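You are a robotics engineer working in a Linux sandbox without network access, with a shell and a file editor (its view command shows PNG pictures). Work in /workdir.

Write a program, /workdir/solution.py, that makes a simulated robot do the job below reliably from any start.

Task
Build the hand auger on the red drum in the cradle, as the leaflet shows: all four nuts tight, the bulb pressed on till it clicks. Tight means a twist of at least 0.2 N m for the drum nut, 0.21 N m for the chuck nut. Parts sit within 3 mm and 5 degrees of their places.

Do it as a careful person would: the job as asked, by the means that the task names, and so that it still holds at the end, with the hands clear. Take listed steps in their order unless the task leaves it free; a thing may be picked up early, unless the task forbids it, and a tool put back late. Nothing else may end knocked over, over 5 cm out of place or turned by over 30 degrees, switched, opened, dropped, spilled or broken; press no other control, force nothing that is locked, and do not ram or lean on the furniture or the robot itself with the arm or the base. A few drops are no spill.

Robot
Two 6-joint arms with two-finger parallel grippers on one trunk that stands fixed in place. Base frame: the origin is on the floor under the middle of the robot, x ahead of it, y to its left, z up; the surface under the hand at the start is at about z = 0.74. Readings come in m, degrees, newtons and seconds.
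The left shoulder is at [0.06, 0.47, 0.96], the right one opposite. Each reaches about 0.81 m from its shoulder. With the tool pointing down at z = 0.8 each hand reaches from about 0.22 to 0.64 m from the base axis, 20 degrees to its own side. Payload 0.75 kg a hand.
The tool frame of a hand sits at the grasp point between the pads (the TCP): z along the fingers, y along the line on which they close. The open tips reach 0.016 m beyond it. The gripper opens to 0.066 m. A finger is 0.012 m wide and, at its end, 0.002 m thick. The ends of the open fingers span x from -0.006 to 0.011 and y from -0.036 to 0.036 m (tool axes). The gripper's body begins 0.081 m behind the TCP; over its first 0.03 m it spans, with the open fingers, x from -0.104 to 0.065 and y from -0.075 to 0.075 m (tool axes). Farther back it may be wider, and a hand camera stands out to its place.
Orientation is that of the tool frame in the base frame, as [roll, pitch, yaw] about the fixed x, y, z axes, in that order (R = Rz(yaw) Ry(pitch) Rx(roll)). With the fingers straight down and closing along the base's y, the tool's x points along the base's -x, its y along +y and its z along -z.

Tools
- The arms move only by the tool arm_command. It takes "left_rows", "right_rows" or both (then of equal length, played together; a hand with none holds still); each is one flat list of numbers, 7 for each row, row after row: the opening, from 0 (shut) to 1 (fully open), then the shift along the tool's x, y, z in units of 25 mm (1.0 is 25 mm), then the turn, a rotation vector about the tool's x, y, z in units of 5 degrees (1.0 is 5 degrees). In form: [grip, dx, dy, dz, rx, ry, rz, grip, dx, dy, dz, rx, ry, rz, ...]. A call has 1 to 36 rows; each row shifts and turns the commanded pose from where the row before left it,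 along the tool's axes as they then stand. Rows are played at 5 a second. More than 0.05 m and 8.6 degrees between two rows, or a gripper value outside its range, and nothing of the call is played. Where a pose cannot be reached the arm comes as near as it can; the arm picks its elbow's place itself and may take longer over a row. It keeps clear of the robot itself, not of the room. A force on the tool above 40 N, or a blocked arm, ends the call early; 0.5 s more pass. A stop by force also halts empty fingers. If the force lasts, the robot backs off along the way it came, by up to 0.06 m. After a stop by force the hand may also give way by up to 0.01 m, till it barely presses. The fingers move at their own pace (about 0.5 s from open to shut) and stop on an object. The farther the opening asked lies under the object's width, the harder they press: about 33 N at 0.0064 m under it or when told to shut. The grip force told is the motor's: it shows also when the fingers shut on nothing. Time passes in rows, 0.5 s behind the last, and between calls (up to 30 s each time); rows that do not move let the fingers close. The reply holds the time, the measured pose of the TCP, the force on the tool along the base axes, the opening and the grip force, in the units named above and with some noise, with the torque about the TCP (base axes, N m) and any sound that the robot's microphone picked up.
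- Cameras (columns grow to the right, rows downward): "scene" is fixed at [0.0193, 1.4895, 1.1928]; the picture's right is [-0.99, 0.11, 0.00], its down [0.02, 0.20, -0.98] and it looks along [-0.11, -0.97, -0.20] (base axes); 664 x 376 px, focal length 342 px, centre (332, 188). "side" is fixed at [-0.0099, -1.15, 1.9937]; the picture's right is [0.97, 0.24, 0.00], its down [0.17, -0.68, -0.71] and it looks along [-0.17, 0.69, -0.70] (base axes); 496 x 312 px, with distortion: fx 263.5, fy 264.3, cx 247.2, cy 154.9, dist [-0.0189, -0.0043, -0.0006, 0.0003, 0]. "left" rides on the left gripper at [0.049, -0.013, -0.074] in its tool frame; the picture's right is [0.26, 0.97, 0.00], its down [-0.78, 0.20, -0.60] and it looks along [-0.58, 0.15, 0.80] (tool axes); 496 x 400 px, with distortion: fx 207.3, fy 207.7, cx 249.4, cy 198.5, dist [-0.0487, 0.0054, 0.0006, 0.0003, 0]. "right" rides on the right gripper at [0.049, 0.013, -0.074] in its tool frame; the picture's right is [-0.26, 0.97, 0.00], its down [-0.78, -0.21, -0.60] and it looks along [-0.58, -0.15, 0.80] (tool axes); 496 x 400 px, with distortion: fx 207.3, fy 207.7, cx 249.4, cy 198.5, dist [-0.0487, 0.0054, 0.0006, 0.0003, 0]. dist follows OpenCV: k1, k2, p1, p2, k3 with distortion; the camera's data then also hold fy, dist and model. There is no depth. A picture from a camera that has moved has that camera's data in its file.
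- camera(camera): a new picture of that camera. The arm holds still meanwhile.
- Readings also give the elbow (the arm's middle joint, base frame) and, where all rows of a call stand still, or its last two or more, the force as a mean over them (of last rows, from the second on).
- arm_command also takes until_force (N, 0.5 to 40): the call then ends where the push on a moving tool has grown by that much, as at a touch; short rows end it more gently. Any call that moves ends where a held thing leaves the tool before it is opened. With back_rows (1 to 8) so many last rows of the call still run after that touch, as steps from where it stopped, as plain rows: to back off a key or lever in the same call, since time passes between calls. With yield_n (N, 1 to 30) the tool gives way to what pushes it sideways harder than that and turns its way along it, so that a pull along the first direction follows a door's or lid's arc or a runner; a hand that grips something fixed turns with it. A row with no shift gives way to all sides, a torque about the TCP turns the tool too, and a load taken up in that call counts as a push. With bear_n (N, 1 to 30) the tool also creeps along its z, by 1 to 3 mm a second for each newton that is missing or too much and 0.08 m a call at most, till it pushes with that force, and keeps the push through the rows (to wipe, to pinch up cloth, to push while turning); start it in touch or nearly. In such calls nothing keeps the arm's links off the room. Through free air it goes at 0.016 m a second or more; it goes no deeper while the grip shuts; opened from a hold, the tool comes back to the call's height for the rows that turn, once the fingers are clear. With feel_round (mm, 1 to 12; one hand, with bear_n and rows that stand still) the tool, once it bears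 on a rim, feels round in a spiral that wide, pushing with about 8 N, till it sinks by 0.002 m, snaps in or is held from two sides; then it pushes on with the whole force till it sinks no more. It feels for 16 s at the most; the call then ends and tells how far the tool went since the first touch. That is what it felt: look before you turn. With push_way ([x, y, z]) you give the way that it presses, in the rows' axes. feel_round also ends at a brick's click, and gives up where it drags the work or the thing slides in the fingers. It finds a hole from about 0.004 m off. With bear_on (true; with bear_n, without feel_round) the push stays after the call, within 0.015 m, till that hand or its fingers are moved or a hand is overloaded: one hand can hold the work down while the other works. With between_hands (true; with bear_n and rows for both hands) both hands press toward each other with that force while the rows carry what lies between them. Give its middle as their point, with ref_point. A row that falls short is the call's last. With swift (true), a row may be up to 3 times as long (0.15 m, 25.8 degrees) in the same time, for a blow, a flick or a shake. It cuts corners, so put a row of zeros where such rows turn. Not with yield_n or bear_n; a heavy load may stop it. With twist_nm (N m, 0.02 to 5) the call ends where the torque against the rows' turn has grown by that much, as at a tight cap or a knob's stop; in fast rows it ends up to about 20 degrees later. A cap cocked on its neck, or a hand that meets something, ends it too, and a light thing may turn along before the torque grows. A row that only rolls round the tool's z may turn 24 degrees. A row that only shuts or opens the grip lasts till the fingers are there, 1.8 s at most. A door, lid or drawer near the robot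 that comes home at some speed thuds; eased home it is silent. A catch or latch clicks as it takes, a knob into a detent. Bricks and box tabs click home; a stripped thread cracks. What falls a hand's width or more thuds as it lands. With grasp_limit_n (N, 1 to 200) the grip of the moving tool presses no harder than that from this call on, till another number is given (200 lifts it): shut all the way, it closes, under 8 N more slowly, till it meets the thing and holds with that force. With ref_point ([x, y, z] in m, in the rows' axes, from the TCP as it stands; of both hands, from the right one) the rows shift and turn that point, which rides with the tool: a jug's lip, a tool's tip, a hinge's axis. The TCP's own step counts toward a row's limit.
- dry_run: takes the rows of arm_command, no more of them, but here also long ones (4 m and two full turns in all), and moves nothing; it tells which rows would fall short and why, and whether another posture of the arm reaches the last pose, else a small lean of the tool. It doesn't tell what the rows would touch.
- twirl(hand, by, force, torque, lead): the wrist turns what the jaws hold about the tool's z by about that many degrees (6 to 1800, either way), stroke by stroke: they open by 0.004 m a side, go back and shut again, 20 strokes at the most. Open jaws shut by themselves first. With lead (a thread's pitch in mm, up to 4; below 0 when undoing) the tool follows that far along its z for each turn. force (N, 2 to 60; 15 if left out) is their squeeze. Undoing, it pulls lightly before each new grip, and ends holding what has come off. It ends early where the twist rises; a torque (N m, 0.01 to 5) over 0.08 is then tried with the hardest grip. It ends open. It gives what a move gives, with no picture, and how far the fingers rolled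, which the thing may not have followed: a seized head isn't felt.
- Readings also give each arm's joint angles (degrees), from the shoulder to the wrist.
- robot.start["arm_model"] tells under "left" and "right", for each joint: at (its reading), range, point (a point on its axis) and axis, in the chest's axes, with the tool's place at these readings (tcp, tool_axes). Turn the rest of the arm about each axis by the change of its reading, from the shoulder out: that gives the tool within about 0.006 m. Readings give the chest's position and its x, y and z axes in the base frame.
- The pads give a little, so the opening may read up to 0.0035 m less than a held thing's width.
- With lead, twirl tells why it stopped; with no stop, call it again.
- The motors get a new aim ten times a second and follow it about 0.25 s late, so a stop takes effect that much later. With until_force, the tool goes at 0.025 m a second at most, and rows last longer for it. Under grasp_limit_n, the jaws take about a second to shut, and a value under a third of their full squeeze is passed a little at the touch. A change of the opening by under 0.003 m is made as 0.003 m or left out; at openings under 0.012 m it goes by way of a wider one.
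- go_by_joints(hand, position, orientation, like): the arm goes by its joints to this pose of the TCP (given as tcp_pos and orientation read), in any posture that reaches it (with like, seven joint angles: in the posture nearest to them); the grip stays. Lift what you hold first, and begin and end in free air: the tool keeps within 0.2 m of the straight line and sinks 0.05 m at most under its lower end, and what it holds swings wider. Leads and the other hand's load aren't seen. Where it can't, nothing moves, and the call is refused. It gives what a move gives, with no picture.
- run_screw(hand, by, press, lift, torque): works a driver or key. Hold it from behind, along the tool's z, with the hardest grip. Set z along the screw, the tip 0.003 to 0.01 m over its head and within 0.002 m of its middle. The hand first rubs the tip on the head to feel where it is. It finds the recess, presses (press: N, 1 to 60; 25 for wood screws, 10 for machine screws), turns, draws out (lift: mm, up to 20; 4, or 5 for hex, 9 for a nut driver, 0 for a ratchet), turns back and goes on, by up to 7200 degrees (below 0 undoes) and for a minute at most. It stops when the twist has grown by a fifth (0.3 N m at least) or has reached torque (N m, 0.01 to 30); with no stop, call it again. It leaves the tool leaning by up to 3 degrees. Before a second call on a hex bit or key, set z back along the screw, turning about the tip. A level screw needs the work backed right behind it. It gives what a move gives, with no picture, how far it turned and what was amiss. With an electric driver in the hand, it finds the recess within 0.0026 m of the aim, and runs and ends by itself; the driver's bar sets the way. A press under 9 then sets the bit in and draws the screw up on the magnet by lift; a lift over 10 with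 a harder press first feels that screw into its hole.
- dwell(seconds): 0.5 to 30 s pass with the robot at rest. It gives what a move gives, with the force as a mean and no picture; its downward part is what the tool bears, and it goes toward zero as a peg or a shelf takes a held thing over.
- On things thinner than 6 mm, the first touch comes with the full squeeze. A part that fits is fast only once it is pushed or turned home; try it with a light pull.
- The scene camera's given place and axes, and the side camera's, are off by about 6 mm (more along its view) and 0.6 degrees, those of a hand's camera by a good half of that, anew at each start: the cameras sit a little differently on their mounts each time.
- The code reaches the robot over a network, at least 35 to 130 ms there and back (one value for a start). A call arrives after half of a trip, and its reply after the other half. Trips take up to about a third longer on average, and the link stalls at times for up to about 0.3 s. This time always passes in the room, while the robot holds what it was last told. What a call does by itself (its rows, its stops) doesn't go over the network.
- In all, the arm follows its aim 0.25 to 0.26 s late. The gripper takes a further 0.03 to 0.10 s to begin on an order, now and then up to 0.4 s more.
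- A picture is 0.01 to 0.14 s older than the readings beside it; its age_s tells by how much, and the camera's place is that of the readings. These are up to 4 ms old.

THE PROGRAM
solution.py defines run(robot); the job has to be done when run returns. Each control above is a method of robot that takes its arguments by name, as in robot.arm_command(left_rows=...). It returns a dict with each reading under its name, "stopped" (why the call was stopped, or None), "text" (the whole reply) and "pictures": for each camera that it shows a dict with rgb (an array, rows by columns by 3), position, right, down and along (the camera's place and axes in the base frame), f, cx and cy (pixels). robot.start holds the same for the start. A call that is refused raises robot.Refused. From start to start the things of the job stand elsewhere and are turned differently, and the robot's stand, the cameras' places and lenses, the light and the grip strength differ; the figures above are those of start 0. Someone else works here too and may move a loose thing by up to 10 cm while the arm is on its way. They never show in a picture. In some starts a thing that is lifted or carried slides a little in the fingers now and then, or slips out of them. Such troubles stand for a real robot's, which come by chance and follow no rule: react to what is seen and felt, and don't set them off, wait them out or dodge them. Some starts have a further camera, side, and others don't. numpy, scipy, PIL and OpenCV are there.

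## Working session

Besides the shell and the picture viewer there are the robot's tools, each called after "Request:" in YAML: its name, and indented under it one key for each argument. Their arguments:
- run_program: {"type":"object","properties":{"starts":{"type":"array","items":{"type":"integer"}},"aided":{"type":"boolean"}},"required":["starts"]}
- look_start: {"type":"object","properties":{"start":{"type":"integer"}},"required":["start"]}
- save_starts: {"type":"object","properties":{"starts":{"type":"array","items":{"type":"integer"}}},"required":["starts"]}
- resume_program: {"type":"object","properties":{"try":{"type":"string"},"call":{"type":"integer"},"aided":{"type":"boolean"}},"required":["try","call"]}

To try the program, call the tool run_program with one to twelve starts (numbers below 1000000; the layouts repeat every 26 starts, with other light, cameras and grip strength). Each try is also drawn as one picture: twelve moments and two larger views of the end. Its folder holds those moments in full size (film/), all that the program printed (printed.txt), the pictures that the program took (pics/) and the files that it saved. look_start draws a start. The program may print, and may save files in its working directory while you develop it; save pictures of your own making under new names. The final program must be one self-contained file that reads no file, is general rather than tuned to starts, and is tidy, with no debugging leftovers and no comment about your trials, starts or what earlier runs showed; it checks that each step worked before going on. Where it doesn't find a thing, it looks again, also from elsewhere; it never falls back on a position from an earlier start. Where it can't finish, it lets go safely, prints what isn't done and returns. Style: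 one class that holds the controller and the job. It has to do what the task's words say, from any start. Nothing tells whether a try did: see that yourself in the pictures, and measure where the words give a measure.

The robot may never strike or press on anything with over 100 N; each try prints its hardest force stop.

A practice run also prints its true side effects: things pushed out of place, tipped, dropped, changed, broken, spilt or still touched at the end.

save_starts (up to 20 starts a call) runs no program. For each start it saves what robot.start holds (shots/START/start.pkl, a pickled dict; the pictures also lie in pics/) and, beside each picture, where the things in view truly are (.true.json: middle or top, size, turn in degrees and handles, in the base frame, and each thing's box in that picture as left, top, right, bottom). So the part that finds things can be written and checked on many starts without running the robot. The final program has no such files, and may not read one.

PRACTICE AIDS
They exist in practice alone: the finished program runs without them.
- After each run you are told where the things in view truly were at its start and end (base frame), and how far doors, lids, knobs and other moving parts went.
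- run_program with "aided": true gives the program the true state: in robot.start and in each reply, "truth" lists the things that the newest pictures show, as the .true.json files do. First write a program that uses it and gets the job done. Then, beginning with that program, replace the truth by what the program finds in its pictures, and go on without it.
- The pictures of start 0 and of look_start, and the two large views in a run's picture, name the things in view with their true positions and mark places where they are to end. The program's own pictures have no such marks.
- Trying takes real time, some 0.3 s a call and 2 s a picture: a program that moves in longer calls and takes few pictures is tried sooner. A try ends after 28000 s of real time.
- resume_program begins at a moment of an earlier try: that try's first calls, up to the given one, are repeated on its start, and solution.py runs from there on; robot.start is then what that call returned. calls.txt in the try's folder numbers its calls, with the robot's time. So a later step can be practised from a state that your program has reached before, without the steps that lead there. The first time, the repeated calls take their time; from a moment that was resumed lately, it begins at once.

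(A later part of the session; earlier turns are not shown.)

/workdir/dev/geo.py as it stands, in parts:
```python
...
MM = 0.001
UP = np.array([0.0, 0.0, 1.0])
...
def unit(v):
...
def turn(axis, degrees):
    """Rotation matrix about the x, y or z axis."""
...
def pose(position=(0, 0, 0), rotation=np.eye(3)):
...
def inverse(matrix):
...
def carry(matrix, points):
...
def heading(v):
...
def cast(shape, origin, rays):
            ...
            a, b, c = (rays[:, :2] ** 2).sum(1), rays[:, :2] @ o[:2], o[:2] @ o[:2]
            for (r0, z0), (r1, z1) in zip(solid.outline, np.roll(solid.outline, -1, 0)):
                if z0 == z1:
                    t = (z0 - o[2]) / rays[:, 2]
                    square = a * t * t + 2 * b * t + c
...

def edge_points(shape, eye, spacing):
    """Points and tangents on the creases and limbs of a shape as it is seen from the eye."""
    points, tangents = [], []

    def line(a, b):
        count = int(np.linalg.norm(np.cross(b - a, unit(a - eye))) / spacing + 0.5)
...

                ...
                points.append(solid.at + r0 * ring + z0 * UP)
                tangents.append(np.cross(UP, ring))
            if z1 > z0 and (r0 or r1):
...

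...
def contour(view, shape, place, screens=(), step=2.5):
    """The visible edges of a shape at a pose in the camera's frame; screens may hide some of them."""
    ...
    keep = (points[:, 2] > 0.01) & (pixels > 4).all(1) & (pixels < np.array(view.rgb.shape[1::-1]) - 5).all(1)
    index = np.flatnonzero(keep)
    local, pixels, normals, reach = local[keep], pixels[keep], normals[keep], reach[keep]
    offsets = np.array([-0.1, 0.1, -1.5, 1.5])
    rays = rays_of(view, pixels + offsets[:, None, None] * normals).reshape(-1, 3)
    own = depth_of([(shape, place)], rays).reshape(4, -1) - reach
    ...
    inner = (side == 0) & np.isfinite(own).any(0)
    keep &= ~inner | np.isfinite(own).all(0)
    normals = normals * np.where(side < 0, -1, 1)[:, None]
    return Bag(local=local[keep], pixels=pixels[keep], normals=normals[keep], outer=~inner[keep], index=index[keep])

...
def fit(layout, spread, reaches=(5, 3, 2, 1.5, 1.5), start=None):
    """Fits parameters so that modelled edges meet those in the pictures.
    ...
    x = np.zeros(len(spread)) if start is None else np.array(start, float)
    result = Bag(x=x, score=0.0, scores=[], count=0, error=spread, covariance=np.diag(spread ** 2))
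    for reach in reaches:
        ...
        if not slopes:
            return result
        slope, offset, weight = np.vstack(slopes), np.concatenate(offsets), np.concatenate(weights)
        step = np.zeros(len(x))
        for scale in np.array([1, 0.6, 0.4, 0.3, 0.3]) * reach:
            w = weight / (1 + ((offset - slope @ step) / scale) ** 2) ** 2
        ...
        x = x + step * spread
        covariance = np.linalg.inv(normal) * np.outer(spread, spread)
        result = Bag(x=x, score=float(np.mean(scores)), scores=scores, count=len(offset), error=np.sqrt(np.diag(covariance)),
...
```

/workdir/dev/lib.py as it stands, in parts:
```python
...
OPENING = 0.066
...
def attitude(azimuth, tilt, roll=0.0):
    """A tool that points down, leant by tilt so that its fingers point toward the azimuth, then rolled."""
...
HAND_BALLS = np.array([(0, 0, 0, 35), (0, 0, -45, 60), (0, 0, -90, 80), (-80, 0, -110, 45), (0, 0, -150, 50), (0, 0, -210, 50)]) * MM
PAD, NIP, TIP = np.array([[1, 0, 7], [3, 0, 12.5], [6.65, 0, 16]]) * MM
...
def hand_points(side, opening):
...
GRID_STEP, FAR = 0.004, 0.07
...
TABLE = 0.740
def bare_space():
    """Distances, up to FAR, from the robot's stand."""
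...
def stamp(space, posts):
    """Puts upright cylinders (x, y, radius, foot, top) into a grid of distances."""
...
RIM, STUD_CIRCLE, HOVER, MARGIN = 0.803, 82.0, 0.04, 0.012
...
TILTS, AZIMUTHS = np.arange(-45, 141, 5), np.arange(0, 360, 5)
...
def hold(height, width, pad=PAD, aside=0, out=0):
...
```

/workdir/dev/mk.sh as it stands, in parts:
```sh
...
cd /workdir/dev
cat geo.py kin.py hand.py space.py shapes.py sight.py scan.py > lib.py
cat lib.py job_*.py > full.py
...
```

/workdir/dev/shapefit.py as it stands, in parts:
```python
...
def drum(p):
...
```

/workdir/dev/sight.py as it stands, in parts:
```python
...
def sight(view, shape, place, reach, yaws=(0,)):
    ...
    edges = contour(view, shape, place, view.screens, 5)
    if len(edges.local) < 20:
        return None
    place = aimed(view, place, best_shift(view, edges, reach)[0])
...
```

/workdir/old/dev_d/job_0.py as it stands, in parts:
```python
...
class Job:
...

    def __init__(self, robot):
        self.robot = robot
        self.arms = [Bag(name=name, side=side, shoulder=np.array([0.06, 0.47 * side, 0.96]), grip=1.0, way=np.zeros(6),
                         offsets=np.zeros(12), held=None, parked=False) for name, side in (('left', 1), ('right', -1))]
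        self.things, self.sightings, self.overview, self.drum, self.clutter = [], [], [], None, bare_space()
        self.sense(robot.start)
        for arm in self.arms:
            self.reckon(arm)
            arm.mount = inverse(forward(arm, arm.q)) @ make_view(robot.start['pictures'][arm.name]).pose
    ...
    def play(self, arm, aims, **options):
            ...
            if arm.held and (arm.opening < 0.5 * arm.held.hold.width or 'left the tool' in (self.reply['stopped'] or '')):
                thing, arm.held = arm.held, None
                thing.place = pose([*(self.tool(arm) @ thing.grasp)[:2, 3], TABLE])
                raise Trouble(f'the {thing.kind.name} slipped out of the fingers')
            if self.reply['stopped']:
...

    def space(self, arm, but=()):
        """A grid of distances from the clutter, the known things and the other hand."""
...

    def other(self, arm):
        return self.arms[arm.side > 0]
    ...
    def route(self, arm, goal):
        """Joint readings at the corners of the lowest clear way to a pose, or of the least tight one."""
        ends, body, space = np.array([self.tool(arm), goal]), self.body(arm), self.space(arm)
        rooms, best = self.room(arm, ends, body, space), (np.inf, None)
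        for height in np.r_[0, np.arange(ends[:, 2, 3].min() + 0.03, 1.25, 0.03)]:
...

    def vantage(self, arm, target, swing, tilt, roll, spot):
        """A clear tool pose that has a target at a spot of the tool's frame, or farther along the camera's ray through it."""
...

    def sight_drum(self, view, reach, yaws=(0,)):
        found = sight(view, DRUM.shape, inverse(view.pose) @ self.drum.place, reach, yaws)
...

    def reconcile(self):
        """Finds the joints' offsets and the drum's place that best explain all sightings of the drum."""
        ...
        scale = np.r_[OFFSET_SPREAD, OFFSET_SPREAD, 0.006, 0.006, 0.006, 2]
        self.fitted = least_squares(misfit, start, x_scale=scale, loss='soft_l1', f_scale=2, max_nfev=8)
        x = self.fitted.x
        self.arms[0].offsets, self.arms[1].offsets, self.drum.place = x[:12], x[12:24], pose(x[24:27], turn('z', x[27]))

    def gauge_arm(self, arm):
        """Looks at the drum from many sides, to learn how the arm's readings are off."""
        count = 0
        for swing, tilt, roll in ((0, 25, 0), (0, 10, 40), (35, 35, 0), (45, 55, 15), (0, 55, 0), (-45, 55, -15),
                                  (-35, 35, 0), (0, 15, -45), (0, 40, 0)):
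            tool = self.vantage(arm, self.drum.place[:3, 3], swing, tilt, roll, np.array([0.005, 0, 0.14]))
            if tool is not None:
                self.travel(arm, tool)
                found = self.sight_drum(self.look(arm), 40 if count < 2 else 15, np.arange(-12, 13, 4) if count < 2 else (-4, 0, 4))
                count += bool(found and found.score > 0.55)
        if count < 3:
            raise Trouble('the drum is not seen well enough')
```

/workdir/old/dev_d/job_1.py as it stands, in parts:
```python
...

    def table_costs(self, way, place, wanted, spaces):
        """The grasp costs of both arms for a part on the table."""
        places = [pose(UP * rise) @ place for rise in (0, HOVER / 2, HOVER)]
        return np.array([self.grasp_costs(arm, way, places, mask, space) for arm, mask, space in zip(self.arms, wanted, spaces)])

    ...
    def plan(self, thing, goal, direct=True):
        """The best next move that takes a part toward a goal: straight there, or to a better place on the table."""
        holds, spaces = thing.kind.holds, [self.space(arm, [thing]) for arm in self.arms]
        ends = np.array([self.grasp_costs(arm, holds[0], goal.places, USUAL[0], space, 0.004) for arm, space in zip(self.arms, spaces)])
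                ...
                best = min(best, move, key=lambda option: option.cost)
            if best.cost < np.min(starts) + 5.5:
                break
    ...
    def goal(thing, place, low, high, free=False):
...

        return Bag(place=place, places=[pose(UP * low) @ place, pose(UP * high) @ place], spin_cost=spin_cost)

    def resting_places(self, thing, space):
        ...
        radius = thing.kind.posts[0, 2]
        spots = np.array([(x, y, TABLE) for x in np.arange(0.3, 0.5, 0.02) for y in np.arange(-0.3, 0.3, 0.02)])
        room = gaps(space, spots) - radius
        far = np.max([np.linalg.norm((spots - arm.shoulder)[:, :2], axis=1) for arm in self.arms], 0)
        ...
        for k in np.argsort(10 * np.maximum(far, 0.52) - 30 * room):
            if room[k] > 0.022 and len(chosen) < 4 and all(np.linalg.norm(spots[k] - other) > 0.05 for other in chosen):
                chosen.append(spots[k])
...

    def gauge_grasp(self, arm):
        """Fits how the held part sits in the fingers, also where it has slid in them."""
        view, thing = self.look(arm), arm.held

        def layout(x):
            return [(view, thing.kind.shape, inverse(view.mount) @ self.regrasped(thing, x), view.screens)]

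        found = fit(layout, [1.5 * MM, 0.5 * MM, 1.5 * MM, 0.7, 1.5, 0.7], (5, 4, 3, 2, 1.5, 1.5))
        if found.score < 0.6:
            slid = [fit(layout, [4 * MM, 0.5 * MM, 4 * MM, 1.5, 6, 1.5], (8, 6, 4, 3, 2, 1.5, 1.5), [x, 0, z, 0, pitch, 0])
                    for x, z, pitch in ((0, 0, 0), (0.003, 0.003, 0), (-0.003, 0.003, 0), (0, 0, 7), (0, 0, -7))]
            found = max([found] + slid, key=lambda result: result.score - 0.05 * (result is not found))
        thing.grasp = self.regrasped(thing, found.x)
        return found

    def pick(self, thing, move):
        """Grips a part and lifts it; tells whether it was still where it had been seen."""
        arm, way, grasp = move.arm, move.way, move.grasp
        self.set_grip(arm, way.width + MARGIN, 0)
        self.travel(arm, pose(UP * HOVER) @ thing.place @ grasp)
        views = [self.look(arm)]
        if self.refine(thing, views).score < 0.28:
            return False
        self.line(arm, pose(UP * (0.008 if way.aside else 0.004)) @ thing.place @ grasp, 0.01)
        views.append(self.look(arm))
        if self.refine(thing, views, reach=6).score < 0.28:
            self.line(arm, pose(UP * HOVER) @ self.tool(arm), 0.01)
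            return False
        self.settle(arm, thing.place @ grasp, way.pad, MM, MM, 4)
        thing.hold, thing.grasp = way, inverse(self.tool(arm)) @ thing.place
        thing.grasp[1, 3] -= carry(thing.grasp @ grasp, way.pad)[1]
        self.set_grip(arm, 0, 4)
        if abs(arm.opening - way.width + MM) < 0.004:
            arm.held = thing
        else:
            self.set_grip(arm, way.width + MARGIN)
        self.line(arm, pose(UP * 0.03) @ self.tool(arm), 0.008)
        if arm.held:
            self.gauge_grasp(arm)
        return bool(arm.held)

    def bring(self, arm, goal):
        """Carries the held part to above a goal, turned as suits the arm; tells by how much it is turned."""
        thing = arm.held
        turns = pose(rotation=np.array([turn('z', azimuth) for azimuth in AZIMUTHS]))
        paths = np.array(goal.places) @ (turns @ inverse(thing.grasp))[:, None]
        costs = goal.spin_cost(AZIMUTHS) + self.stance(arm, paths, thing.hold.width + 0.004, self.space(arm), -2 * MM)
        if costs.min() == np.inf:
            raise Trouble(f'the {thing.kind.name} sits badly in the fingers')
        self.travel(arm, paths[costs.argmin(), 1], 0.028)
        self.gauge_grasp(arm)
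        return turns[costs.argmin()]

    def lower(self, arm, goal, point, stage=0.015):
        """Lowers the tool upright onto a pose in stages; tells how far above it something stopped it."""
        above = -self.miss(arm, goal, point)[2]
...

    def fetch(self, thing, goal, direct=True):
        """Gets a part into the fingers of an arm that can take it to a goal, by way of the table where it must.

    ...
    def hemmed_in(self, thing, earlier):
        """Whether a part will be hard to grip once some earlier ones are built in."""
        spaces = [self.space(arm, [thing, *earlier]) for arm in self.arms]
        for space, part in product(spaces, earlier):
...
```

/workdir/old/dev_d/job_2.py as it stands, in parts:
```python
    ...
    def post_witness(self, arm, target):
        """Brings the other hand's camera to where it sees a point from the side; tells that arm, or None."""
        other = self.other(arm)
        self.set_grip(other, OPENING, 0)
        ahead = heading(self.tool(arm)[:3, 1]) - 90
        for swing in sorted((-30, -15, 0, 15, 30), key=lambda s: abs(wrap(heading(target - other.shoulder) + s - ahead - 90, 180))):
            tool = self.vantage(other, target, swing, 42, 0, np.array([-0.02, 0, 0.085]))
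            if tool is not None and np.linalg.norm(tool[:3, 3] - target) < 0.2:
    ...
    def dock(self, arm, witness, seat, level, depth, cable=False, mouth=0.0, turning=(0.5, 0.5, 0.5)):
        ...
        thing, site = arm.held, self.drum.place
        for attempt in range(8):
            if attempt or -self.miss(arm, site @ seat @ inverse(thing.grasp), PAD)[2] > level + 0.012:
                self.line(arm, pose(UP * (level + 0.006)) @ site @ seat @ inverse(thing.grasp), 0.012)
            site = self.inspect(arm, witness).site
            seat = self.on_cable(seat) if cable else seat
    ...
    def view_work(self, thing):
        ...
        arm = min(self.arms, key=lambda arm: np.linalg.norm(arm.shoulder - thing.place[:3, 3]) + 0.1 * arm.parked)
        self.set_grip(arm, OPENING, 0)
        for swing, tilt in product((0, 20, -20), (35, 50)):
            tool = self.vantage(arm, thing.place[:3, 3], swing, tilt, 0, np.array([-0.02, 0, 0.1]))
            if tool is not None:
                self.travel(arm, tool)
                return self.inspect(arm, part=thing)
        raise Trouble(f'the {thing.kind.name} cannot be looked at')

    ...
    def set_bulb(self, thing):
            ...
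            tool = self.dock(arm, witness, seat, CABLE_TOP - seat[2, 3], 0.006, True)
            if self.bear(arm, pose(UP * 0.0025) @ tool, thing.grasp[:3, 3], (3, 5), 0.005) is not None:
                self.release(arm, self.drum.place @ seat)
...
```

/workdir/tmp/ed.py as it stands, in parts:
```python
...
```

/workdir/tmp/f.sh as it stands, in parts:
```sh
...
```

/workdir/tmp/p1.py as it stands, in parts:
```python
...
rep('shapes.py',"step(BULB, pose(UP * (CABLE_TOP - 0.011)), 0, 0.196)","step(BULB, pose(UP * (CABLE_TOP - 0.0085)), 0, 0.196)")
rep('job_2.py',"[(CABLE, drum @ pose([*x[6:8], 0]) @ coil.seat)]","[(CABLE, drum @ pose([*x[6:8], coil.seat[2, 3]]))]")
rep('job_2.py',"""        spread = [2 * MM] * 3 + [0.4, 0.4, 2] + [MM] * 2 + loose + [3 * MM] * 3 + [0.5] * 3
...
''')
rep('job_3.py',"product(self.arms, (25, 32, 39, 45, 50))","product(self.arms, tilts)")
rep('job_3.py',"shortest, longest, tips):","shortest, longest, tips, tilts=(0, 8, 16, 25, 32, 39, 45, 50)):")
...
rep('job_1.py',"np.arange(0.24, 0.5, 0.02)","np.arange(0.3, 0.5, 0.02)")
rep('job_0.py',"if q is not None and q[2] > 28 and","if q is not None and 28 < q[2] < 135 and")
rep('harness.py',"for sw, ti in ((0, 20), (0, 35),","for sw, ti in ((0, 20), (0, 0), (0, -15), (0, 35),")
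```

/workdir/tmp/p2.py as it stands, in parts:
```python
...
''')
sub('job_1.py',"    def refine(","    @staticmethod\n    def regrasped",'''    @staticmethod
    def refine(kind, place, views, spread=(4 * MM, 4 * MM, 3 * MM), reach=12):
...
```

View /workdir/tmp/a.png

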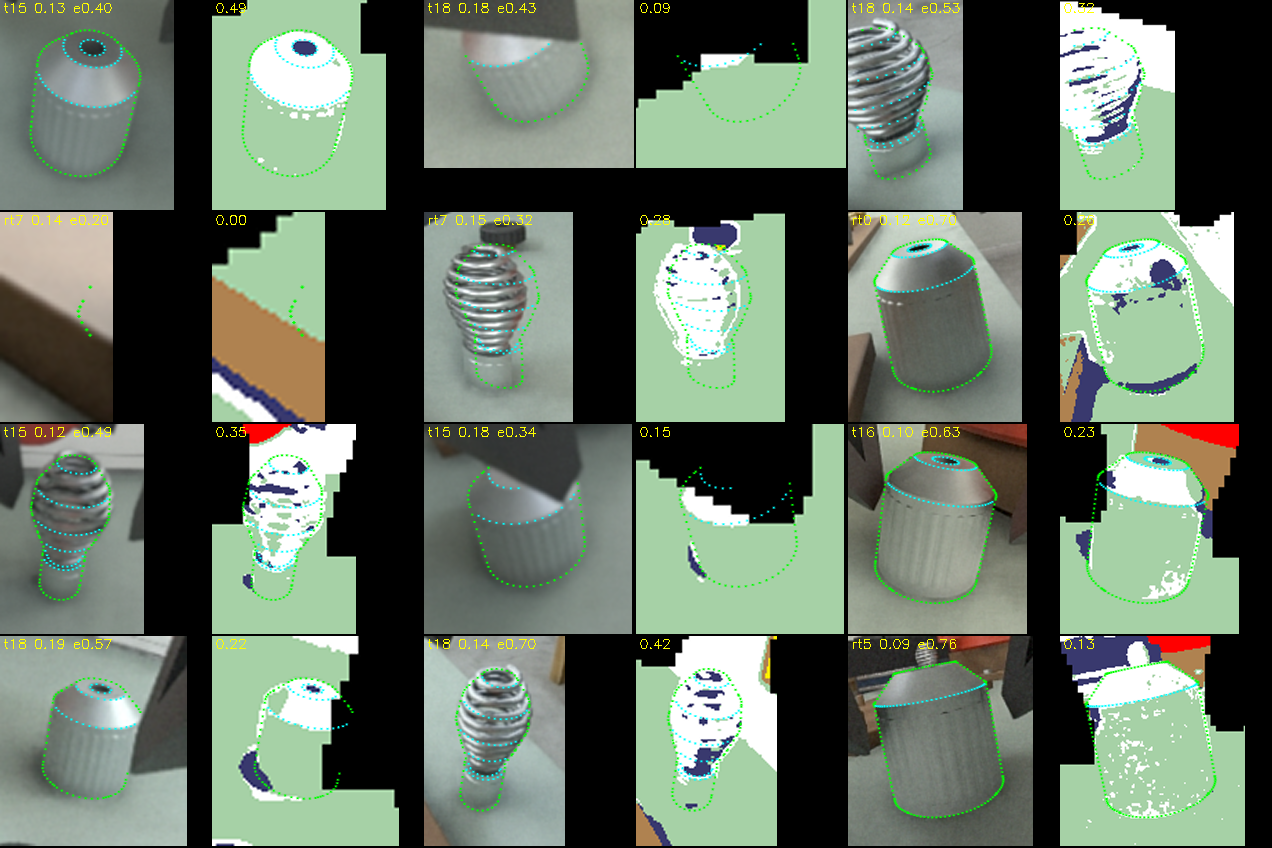

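```bash
cd /workdir; sh tmp/f.sh 047_start6 coil cover 170 | head -60; sh tmp/f.sh 047_start15 roll0 start1 170; sh tmp/f.sh 047_start15 screw screw 230 | tail -22
```

```text
44 91s ===== coil
46 98s find coil moved [0. 0. 0.]
46 98s refine [-3.3 0.2 0.6] lean [0.05 0.07] [0.66] err [0.3 0.2 0.5]
46 98s plan coil [577.7 463.2 740.6] left cost 0.01 hold 0 tilt 25 az 7 direct
48 101s refine [0.6 0.1 1.3] lean [0.01 0.05] [0.64] err [0.7 0.3 1.1]
50 103s refine [-0. -0. -0.] lean [-0.07 0.1 ] [0.65 0.65] err [0.4 0.2 0.6]
55 109s grasp [1. -0.3 1.2] [-0.09 -0.43 0.04] 0.62 open 0.0056 32.9 lean [-1.48 0.34] true 1
57 114s grasp [0.7 -0.1 1.7] [-0.47 -0.1 0.21] 0.7 open 0.0056 33.0 lean [-0.07 -0.18] true 1
57 114s bring az -24 q [-33. 11. 86. -0. 59. -12.] turned 80
59 116s grasp [0.1 -0.1 0.6] [-0.07 -0.13 0.03] 0.66 open 0.0056 33.0 lean [-0.29 -0.2 ] true 1
63 121s lower [-0. 0.5 -0.4] -> [-12.6 0.4 -13.6] foot z -10.4 F [9.4, -0.9, 15.1]
65 123s grasp [2.5 0.1 2.8] [0.2 1.8 -0.08] 0.57 open 0.0056 32.7 lean [1.18 -0.27] true 5
69 130s lower [0.4 -0.5 0.2] -> [-13.7 6.6 -12.1] foot z -12.2 F [11.7, -6.6, 13.0]
71 132s grasp [1.7 -0.3 0.6] [-0.28 5.78 0.08] 0.68 open 0.0056 33.2 lean [4.65 -2.48] true 8
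75 137s lower [0.4 0.2 -1.5] -> [-8.4 0.9 -11. ] foot z -13.6 F [5.9, -0.8, 9.2]
78 141s result None
78 141s MARK coil
78 141s ===== cover
80 145s find cover moved [52. -29. 0.]
80 145s refine [-3.3 -0.5 1.1] lean [-0.01 0.21] [0.89] err [0.2 0.2 0.4]
80 145s plan cover [409.3 375.5 741.1] left cost 0.6 hold 0 tilt 45 az -160 direct
82 155s refine [2.2 -0.1 2. ] lean [-0.03 0.4 ] [0.85] err [0.2 0.2 0.2]
84 156s refine [-0.1 -0. -0.3] lean [0.02 0.4 ] [0.84 0.84] err [0.1 0.1 0.1]
88 161s grasp [-3.5 -0.7 -0.5] [-0.47 4.55 0.52] 0.25 open 0.0189 33.4 lean [-4.65 -0.59] true 0
91 174s grasp [0.9 0. 0.2] [0.67 9.64 -1.83] 0.26 open 0.0189 33.4 lean [4.68 8.23] true 5
91 174s bring az 50 q [-50. 29. 55. 46. 102. -95.] turned -120
93 177s inspect [0. 0. 0.] [0. 0. 0.] part [0.7 0.5 0.6] [-0.1 0.5 -0. ] [0. 0. 0.22]
110 204s lower [0.1 0.3 -0.2] -> [-1. -1.2 -0.9] foot z 75.9 F [-0.3, -0.6, 4.7]
113 210s lower [0.1 0.3 -0.2] -> [-2.1 -1. 1.6] foot z 28.4 F [0.5, 0.5, 3.9]
114 210s inspect [0.2 0.4 -0.8] [-0.1 -0. -0. ] part [0.6 0. -0.9] [-0.2 -0.1 0.2] [0. 0.85 0.3 ]
120 218s lower [-1.4 0.5 -4.8] -> [-1.2 0.7 -17.5] foot z 27.3 F [-8.5, 5.5, 14.5]
122 219s inspect [0.4 0.4 -1.1] [-0.1 0. -0. ] part [0.7 0.2 -0.4] [0.2 0.1 -0.2] [0. 0.9 0.32]
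128 227s lower [-0.9 1.3 -4.3] -> [-1. 1.2 -17.2] foot z 26.7 F [-1.4, -8.6, 24.4]
130 228s inspect [0.4 0.4 -1. ] [-0.1 0. 0. ] part [0.5 -0.1 0.4] [0.1 0.9 -0.2] [0. 0.84 0.31]
136 236s lower [-1.6 1.8 -3.4] -> [-1.6 1.1 -16.3] foot z 25.8 F [-2.3, -7.0, 25.0]
138 237s inspect [0.5 0.5 -1.3] [-0.1 0. -0. ] part [0.2 0. -0. ] [0. 1.1 -0.1] [0. 0.93 0.31]
144 245s lower [-0.5 0.7 -3.3] -> [-0.6 0.5 -16.2] foot z 25.4 F [-13.5, 5.7, 29.4]
146 246s inspect [0.7 0.5 -1.1] [-0.1 0. 0. ] part [0.3 0.1 -0.1] [0.3 0.3 -0.4] [0. 0.81 0.3 ]
152 255s lower [-1.6 2.1 -3.4] -> [-2.1 1. -16. ] foot z 25.4 F [-1.0, -8.8, 30.6]
154 256s inspect [0.7 0.6 -1.2] [-0.1 0. 0. ] part [0.3 -0. -0.3] [0.1 0.2 -0.1] [0. 0.86 0.33]
 [160] stopped: stopped in row 6 (left hand): the force on the tool passed its limit at 40 N (the readings are from after the stop); the commanded pose is now the mea
160 264s lower [-0.1 0. -2.6] -> [-0.3 0.2 -16.2] foot z 25.5 F [-1.8, 1.1, 1.1]
162 265s inspect [0.4 0.4 -0.9] [-0.1 0. 0. ] part [0.5 0.1 -0.1] [0.1 0.3 -0.2] [0. 0.83 0.32]
168 273s lower [-1.4 2.8 -3.9] -> [-1.5 2.5 -16.3] foot z 25.9 F [2.3, -4.4, 5.7]
170 275s inspect [0.3 0.6 -1. ] [-0.1 -0. -0. ] part [0.2 0. 0.1] [0.1 0.2 -0.2] [0. 0.81 0.31]
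176 283s lower [-1. 0.4 -3.1] -> [-1.3 0.2 -15.7] foot z 25.2 F [-1.4, -2.9, 12.5]
Traceback (most recent call last):
<run_path>.Trouble: the cover does not go on
Traceback (most recent call last):
<run_path>.Trouble: the cover does not go on
176 283s end
193 345s ===== roll0
193 345s plan roll left [40.04 48. 1. ]
196 358s inspect [0.6 -0.3 0.1] [-0. 0. 0.] part [0. 0. -0.6] [0. 0. -0.] [0.94 0. 0.83] seat 9.2 ([0.558, 0.1, 0.82], 19.0, 0, [0.813, 0.828])
209 428s result None
209 428s MARK roll0
209 428s ===== start1
212 439s find nut moved [0. 0. 0.]
212 439s refine [0.1 0.7 -0.4] lean [0.02 -0.01] [0.93] err [0.7 0.8 1.1]
212 439s plan nut [325.1 105.7 739.6] left cost 0.6 hold 0 tilt 20 az 82 direct
214 446s refine [0.2 1.4 0. ] lean [0.01 0.01] [0.92] err [0.1 0.4 0.7]
216 448s refine [-0.2 -0.2 0.4] lean [0.01 0.05] [0.92 0.92] err [0.1 0.3 0.3]
222 455s grasp [-0.3 0.1 0.2] [0.05 0.45 -0.02] 0.79 open 0.0237 22.4 lean [-0.21 0.36] true 0
224 461s grasp [0. 0.1 -0.2] [-0. 0.17 -0. ] 0.69 open 0.0237 22.8 lean [0.37 -0.2 ] true 0
224 461s bring az -30 q [-39. 19. 104. 4. 37. -13.] turned -105
226 462s inspect [-0.5 -0.3 0.7] [-0.1 -0. -2. ] part [0. -0. -0.1] [0. 0. -0.] [0.71 0. 0.61]
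234 474s lower [-0.2 0.2 -0.4] -> [-1.2 0.5 -1.4] foot z 9.2 F [1.5, -2.7, 11.9]
237 478s result None
237 478s MARK start1
776 1386s stroke [0.23 0.14 0.19 0.1 0.22 0.16] open 0.0311
779 1391s inspect [-0.1 -0.4 1.8] [-0.4 -0.4 -1.9] part [-0. 0.1 0. ] [-0.1 -0.1 0. ] [0.87 0.08 0.86] seat 110.8 ([0.474, 0.1, 0.933], 21.0, 0, [0.915, 0.951])
788 1403s stroke [0.16 0.12 0.14 0.18 0.24 0.17] open 0.0311
791 1409s inspect [-0.2 -0.4 1.8] [-0.4 -0.4 -1.7] part [-0. 0.1 -0.1] [-0.1 -0.1 0. ] [0.88 0.17 0.88] seat 110.7 ([0.474, 0.1, 0.933], 21.0, 0, [0.915, 0.951])
799 1420s stroke [0.17 0.09 0.21 0.15 0.24 0.09] open 0.0313
802 1426s inspect [-0.3 -0.1 1.8] [-0.4 -0.5 -1.4] part [-0. 0.1 0.1] [-0.1 -0.1 0. ] [0.88 0.16 0.9 ] seat 110.7 ([0.474, 0.1, 0.933], 21.0, 0, [0.915, 0.951])
809 1437s stroke [0.17 0.16 0.15 0.08] open 0.0253
812 1442s inspect [0.3 -0.1 1.6] [-0.4 -0.5 -1.3] part [-0.1 0.1 -0. ] [-0.1 -0.1 0. ] [0.87 0.2 0.89] seat 110.7 ([0.474, 0.1, 0.933], 21.0, 0, [0.915, 0.951])
820 1454s stroke [0.16 0.2 0.15 0.2 0.25 0.13] open 0.0311
823 1460s inspect [-0.3 -0. 1.9] [-0.4 -0.4 -1.6] part [-0. 0.1 0.1] [-0.1 -0.1 0. ] [0.88 0.24 0.9 ] seat 110.7 ([0.474, 0.1, 0.933], 21.0, 0, [0.915, 0.951])
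832 1473s stroke [0.19 0.18 0.2 0.15 0.27 0.23] open 0.0311
835 1479s inspect [-0.1 -0. 1.7] [-0.4 -0.5 -1.7] part [-0.1 0.1 -0.1] [-0.1 -0.1 0. ] [0.86 0.23 0.9 ] seat 110.7 ([0.474, 0.1, 0.933], 20.0, 0, [0.915, 0.951])
844 1492s stroke [0.2 0.15 0.16 0.11 0.25 0.16] open 0.0311
847 1498s inspect [-0.2 -0.1 1.8] [-0.4 -0.4 -1.7] part [-0.1 0.1 -0. ] [-0.1 -0.1 0. ] [0.88 0.24 0.85] seat 110.6 ([0.474, 0.1, 0.933], 20.0, 0, [0.915, 0.951])
853 1508s stroke [0.2 0.14 0.15 0.07] open 0.0265
856 1513s inspect [-0. -0.1 2. ] [-0.4 -0.4 -1.4] part [-0.1 0. 0. ] [-0.1 -0.1 0. ] [0.85 0.48 0.89] seat 110.6 ([0.474, 0.1, 0.933], 20.0, 0, [0.915, 0.951])
864 1524s stroke [0.07 0.16 0.19 0.19 0.21 0.21] open 0.0311
867 1530s inspect [-0.3 -0.3 1.7] [-0.4 -0.4 -1.8] part [-0.1 0.1 0.1] [-0.1 -0.1 0. ] [0.87 0.27 0.9 ] seat 110.7 ([0.474, 0.1, 0.933], 20.0, 0, [0.915, 0.951])
872 1537s stroke [0.19 0.2 0.39] open 0.0294
875 1541s inspect [0.3 -0.1 1.7] [-0.4 -0.4 -1.7] part [-0.1 0.1 0. ] [-0.1 -0.1 0. ] [0.87 0.31 0.86] seat 110.7 ([0.474, 0.1, 0.933], 20.0, 0, [0.915, 0.951])
875 1541s result 0.3886860902978841
875 1541s MARK screw
```

```bash
cd /workdir/tmp; cat > p5.py <<'E'
from ed import *
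# ---- geo: soft creases show only as outline; fit tolerates seeing nothing
sub('geo.py','def edge_points(','    def line(a, b):','''def edge_points(shape, eye, spacing):
    """Points and tangents on the creases and limbs of a shape as it is seen from the eye; a soft crease has a short tangent."""
    points, tangents = [], []

''')
rep('geo.py',"""        for (r0, z0), (r1, z1) in zip(solid.outline, np.roll(solid.outline, -1, 0)):
            if r0:
""","""        sides = unit(np.roll(solid.outline, -1, 0) - solid.outline)
        for (r0, z0), (r1, z1), bend in zip(solid.outline, np.roll(solid.outline, -1, 0), (sides * np.roll(sides, 1, 0)).sum(1)):
            if r0:
""")
rep('geo.py',"tangents.append(np.cross(UP, ring))","tangents.append(np.cross(UP, ring) * (1 if bend < 0.85 else 0.1))")
rep('geo.py',"""    index = np.flatnonzero(keep)
    local, pixels, normals, reach = local[keep], pixels[keep], normals[keep], reach[keep]
""","""    local, pixels, normals, reach = local[keep], pixels[keep], normals[keep], reach[keep]
    sharp = np.linalg.norm(tangents[keep], axis=1) > 0.5
""")
rep('geo.py',"keep &= ~inner | np.isfinite(own).all(0)","keep &= ~inner | np.isfinite(own).all(0) & sharp")
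rep('geo.py',", outer=~inner[keep], index=index[keep])",", outer=~inner[keep])")
rep('geo.py',"result = Bag(x=x, score=0.0, scores=[], count=0, error=spread, covariance=np.diag(spread ** 2))","result = Bag(x=x, score=0.0, scores=[0.0] * len(layout(x)), covariance=np.diag(spread ** 2))")
sub('geo.py',"        covariance = np.linalg.inv(normal)","    return result\n\n\ndef best_shift","        result = Bag(x=x, score=float(np.mean(scores)), scores=scores, covariance=np.linalg.inv(normal) * np.outer(spread, spread))\n")
# ---- job_0
sub('job_0.py',"    def __init__(self, robot):","        self.sense(robot.start)",'''    def __init__(self, robot):
        self.robot = robot
        self.arms = [Bag(name=name, side=side, shoulder=np.array([0.06, 0.47 * side, 0.96]), grip=1.0, way=np.zeros(6),
                         offsets=np.zeros(12), held=None, parked=False) for name, side in (('left', 1), ('right', -1))]
        self.parts = [Bag(kind=step.kind, step=step, place=None, seat=None) for step in STEPS]
        self.drum = Bag(kind=DRUM, place=None, seat=np.eye(4))
        self.sightings, self.clutter, self.table, self.boards = [], bare_space(), None, None
''')
rep('job_0.py',"""                thing, arm.held = arm.held, None
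                thing.place = pose([*(self.tool(arm) @ thing.grasp)[:2, 3], TABLE])
                raise""","""                thing, arm.held = arm.held, None
                thing.place = None
                raise""")
sub('job_0.py',"    def space(self, arm, but=()):","    def other(",'''    @property
    def things(self):
        """The drum and the parts whose places are known."""
        return [thing for thing in (self.drum, *self.parts) if thing.place is not None]

    def space(self, but=(), hand=None):
        """A grid of distances from the clutter, from the known things but some, and from a hand."""
        space = self.clutter.copy()
        for thing in self.things:
            if not any(thing is spared for spared in (*but, *(arm.held for arm in self.arms))):
                stamp(space, posts_of(thing.kind, thing.place))
        if hand and not hand.parked:
            stamp(space, [(x, y, radius, 0, z + radius)
                          for (x, y, z), radius in zip(carry(self.tool(hand), HAND_BALLS[:, :3]), HAND_BALLS[:, 3])])
        return space

''')
rep('job_0.py',"self.body(arm), self.space(arm)\n        rooms","self.body(arm), self.space(hand=self.other(arm))\n        rooms")
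sub('job_0.py',"    def vantage(","    def sight_drum",'''    def vantage(self, arm, target, swing, tilt, roll, spot, space):
        """A clear tool pose that has a target at a spot of the tool's frame, or farther along the camera's ray through it."""
        rotation, body = attitude(heading(target - arm.shoulder) + swing, tilt, roll), hand_points(arm.side, OPENING)
        for farther in np.arange(1, 2.5, 0.1):
            tool = pose(target - rotation @ (arm.mount[:3, 3] + farther * (spot - arm.mount[:3, 3])), rotation)
            q = self.joints(arm, tool)
            if q is not None and 28 < q[2] < 135 and self.room(arm, tool[None], body, space)[0] > 0.02:
                return tool
        return None

    def look_from(self, arm, tool):
        """A picture from a pose, with the fingers open."""
        self.set_grip(arm, OPENING, 0)
        self.travel(arm, tool)
        return self.look(arm)

''')
sub('job_0.py',"    def gauge_arm(self, arm):",None,'''    def gauge_arm(self, arm):
        """Looks at the drum from many sides, to learn how the arm's readings are off; tells the views."""
        count, views = 0, []
        for swing, tilt, roll in ((0, 25, 0), (0, 10, 40), (35, 35, 0), (45, 55, 15), (0, 55, 0), (-45, 55, -15),
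                                  (-35, 35, 0), (0, 15, -45), (0, 40, 0)):
            tool = self.vantage(arm, self.drum.place[:3, 3], swing, tilt, roll, np.array([0.005, 0, 0.14]), self.space())
            if tool is not None:
                views.append(self.look_from(arm, tool))
                count += self.sight_drum(views[-1], 40 if count < 2 else 15, np.arange(-12, 13, 4) if count < 2 else (-4, 0, 4))
        if count < 3:
            raise Trouble('the drum is not seen well enough')
        return views
''')
sub('job_0.py',"    def sight_drum(","    def reconcile",'''    def sight_drum(self, view, reach, yaws):
        """Adds a view of the drum to the sightings; tells whether it shows the drum well."""
        found = sight(view, DRUM.shape, inverse(self.eye(view.arm, view.q)) @ self.drum.place, reach, yaws)
        if found.score < 0.55:
            return False
        noise = 4 * found.covariance + np.diag(np.array([0.3 * MM] * 3 + [0.1] * 3) ** 2)
        self.sightings.append(Bag(arm=view.arm, q=view.q, place=found.place, weight=np.linalg.inv(np.linalg.cholesky(noise))))
        self.reconcile()
        return True

''')
rep('job_0.py',"""        self.fitted = least_squares(misfit, start, x_scale=scale, loss='soft_l1', f_scale=2, max_nfev=8)
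        x = self.fitted.x
""","""        x = least_squares(misfit, start, x_scale=scale, loss='soft_l1', f_scale=2, max_nfev=8).x
""")
rep('sight.py',"""    if len(edges.local) < 20:
        return None""","""    if len(edges.local) < 20:
        return Bag(score=0.0)""")
# ---- job_1
rep('job_1.py',"def table_costs(self, way, place, wanted, spaces):","def table_costs(self, way, place, wanted, space):")
rep('job_1.py',"for arm, mask, space in zip(self.arms, wanted, spaces)])","for arm, mask in zip(self.arms, wanted)])")
sub('job_1.py',"        holds, spaces = thing.kind.holds","            if best.cost < np.min(starts)",'''        holds, space = thing.kind.holds, self.space([thing])
        ends = np.array([self.grasp_costs(arm, holds[0], goal.places, USUAL[0], space, 0.004) for arm in self.arms])
        starts = [self.table_costs(way, thing.place, [True, True], space) for way in holds]
        best = self.best_move(thing, holds[0], starts[0], ends if direct else ends + np.inf, goal)
        for place in self.resting_places(thing, space) if best.cost > 4.5 and np.min(starts) < np.inf else ():
            rest = self.goal(thing, place, 0.0, HOVER)
            onward = self.best_move(thing, holds[0], self.table_costs(holds[0], place, USUAL | (not upright(place)), space), ends, goal)
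            for way, start in zip(holds, starts):
                wanted = (start < np.inf).any(2, keepdims=True)
                move = self.best_move(thing, way, start, self.table_costs(way, place, wanted, space), rest)
                move.cost += min(onward.cost, 30) + 2 + (way is not holds[0]) + bool(way.aside)
                best = min(best, move, key=lambda option: option.cost)
''')
rep('job_1.py',"places=[pose(UP * low) @ place, pose(UP * high) @ place]","places=[pose(UP * rise) @ place for rise in (low, high)]")
rep('job_1.py',"""        spots = np.array([(x, y, TABLE) for x in np.arange(0.3, 0.5, 0.02) for y in np.arange(-0.3, 0.3, 0.02)])
""","""        inland = (distance_transform_edt(self.table) * GRID_STEP > radius + 0.03) & (SPOTS[..., 0] > 0.28)
        spots = SPOTS[::5, ::5][inland[::5, ::5]] + UP * TABLE
""")
rep('job_1.py',"if room[k] > 0.022 and len(chosen)","if room[k] > 0.022 and far[k] < 0.75 and len(chosen)")
sub('job_1.py',"    def gauge_grasp(self, arm):","    def bring(",'''    def gauge_grasp(self, arm):
        """Fits how the held part sits in the fingers, also where it has slid down or swung in them; tells how far it has."""
        view, thing = self.look(arm), arm.held

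        def layout(x):
            return [(view, thing.kind.shape, inverse(view.mount) @ self.regrasped(thing, x), view.screens)]

        spread, down = np.array([1.5 * MM, 0.5 * MM, 1.5 * MM, 0.7, 1.5, 0.7]), -self.tool(arm)[2, :3] * [1, 0, 1]
        found = fit(layout, spread, (5, 4, 3, 2, 1.5, 1.5))
        if found.score < 0.75:
            slides = [np.r_[down * slide, 0, swing, 0] for slide in np.arange(0, 0.03, 0.002) for swing in range(-20, 21, 4)]
            slides.sort(key=lambda x: -edge_score(view, contour(*layout(x)[0], 5)))
            for slide in slides[:3]:
                slid = fit(lambda x: layout(x + slide), spread * 1.5, (5, 4, 3, 2, 1.5, 1.5))
                if slid.score > found.score + 0.06:
                    found, found.x = slid, slid.x + slide
        thing.grasp, thing.fit = self.regrasped(thing, found.x), found
        return np.linalg.norm(found.x[:3]) + abs(found.x[4]) * MM

    def pick(self, thing, move):
        """Grips a part and lifts it; tells whether it was still where it had been seen."""
        arm, way, grasp = move.arm, move.way, move.grasp
        self.park(self.other(arm))
        self.set_grip(arm, way.width + MARGIN, 0)
        self.travel(arm, pose(UP * HOVER) @ thing.place @ grasp)
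        views = [self.look(arm)]
        if not self.confirm(thing, views, 12):
            return False
        self.line(arm, pose(UP * (0.008 if way.aside else 0.004)) @ thing.place @ grasp, 0.01)
        views.append(self.look(arm))
        if not self.confirm(thing, views, 6):
            self.line(arm, pose(UP * HOVER) @ self.tool(arm), 0.01)
            return False
        self.settle(arm, thing.place @ grasp, way.pad, MM, MM, 4)
        thing.hold, thing.grasp = way, inverse(self.tool(arm)) @ thing.place
        thing.grasp[1, 3] -= carry(thing.grasp @ grasp, way.pad)[1]
        self.set_grip(arm, 0, 4)
        if abs(arm.opening - way.width + MM) < 0.004:
            arm.held = thing
        else:
            self.set_grip(arm, way.width + MARGIN)
        self.line(arm, pose(UP * 0.03) @ self.tool(arm), 0.008)
        if arm.held and self.gauge_grasp(arm) > 0.012:
            self.put_back(arm)
        return bool(arm.held)

''')
sub('job_1.py',"    def bring(self, arm, goal):","    def lower(",'''    def bring(self, arm, goal):
        """Carries the held part to above a goal, turned as suits the arm; tells by how much it is turned."""
        thing, turns = arm.held, pose(rotation=np.array([turn('z', azimuth) for azimuth in AZIMUTHS]))
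        for _ in range(3):
            paths = np.array(goal.places) @ (turns @ inverse(thing.grasp))[:, None]
            costs = goal.spin_cost(AZIMUTHS) + self.stance(arm, paths, thing.hold.width + 0.004, self.space(), -2 * MM)
            if costs.min() == np.inf:
                break
            self.travel(arm, paths[costs.argmin(), 1], 0.028)
            if self.gauge_grasp(arm) < 0.006:
                return turns[costs.argmin()]
        raise Trouble(f'the {thing.kind.name} sits badly in the fingers')

''')
sub('job_1.py',"    def fetch(self","        \"\"\"Gets a part",'''    def put_back(self, arm):
        """Stands the held part where it was taken from, or else in another clear place."""
        thing = arm.held
        for place in [thing.place] + self.resting_places(thing, self.space()):
            try:
                return self.set_down(arm, self.goal(thing, place, 0.0, HOVER))
            except Trouble:
                if not arm.held:
                    raise
        place = self.tool(arm) @ thing.grasp
        self.travel(arm, pose(thing.place[:3, 3] + UP * HOVER - place[:3, 3]) @ self.tool(arm), 0.028)
        self.lower(arm, pose(-UP * (HOVER + 0.007)) @ self.tool(arm), thing.hold.pad, 0.012)
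        return self.release(arm, thing.place)

    def fetch(self, thing, goal, direct=True):
''')
sub('job_1.py',"        spaces = [self.space(arm, [thing, *earlier])",None,'''        space = self.space([thing, *earlier])
        for part in earlier:
            stamp(space, posts_of(part.kind, self.drum.place @ part.step.seat))
        return self.table_costs(thing.kind.holds[0], thing.place, [True, True], space).min() > 4

    def gather(self):
        """Moves the small parts that will be hard to get at later to better places, as far as that can be done now."""
        loose = [thing for thing in self.parts if thing.seat is None]
        for k, thing in enumerate(loose):
            if thing.kind not in (COIL, COVER) and thing.place is not None and self.hemmed_in(thing, loose[:k]):
                try:
                    self.fetch(thing, self.target(thing), False)
                except Trouble:
                    self.recover()
''')
rep('job_1.py',"if thing.kind not in (COIL, COVER) and","if thing.kind.bulk < COIL.bulk and thing.kind is not COVER and")
rep('job_1.py',"if thing.kind.bulk < COIL.bulk and thing.kind is not COVER and","if thing.kind.bulk < COIL.bulk and")
# ---- job_2
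rep('job_2.py',"tool = self.vantage(other, target, swing, 42, 0, np.array([-0.02, 0, 0.085]))","tool = self.vantage(other, target, swing, 42, 0, np.array([-0.02, 0, 0.085]), space)")
rep('job_2.py',"""        other = self.other(arm)
        self.set_grip(other, OPENING, 0)
""","""        other, space = self.other(arm), self.space(hand=arm)
        self.set_grip(other, OPENING, 0)
""")
rep('job_2.py',"self.space(arm)","self.space()",0)
rep('job_2.py',"self.space(arm, [thing])","self.space([thing])",0)
rep('job_3.py',"self.space(arm, [thing])","self.space([thing])",0)
rep('job_2.py',"""        self.set_grip(arm, OPENING, 0)
        for swing, tilt in product((0, 20, -20), (35, 50)):
            tool = self.vantage(arm, thing.place[:3, 3], swing, tilt, 0, np.array([-0.02, 0, 0.1]))
            if tool is not None:
                self.travel(arm, tool)
""","""        for swing, tilt in product((0, 20, -20), (35, 50)):
            tool = self.vantage(arm, thing.place[:3, 3], swing, tilt, 0, np.array([-0.02, 0, 0.1]), self.space())
            if tool is not None:
                self.set_grip(arm, OPENING, 0)
                self.travel(arm, tool)
""")
rep('job_2.py',"""        for attempt in range(8):
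            if attempt or -self.miss(arm, site @ seat @ inverse(thing.grasp), PAD)[2] > level + 0.012:
                self.line(arm, pose(UP * (level + 0.006)) @ site @ seat @ inverse(thing.grasp), 0.012)
""","""        for attempt in range(6):
            if attempt or -self.miss(arm, site @ seat @ inverse(thing.grasp), PAD)[2] > level + 0.012:
                self.line(arm, pose(UP * (level + 0.006)) @ site @ seat @ inverse(thing.grasp), 0.012)
                if self.gauge_grasp(arm) > 0.003:
                    self.line(arm, pose(UP * (level + 0.006)) @ site @ seat @ inverse(thing.grasp), 0.012)
""")
rep('job_2.py',"(3, 5), 0.005) is not None","(3, 5), 0.008) is not None")
E
python3 p5.py; grep -n "self.space(arm\|spaces" ../dev/job_*.py
```

```text
../dev/job_3.py:53:        best, spaces = (np.inf,), {arm.name: self.space([thing]) for arm in self.arms}
../dev/job_3.py:57:            costs = self.stance(arm, tools, thing.kind.width + 0.005, spaces[arm.name], tips)
../dev/job_4.py:6:        views, space = [], self.space(arm)
```

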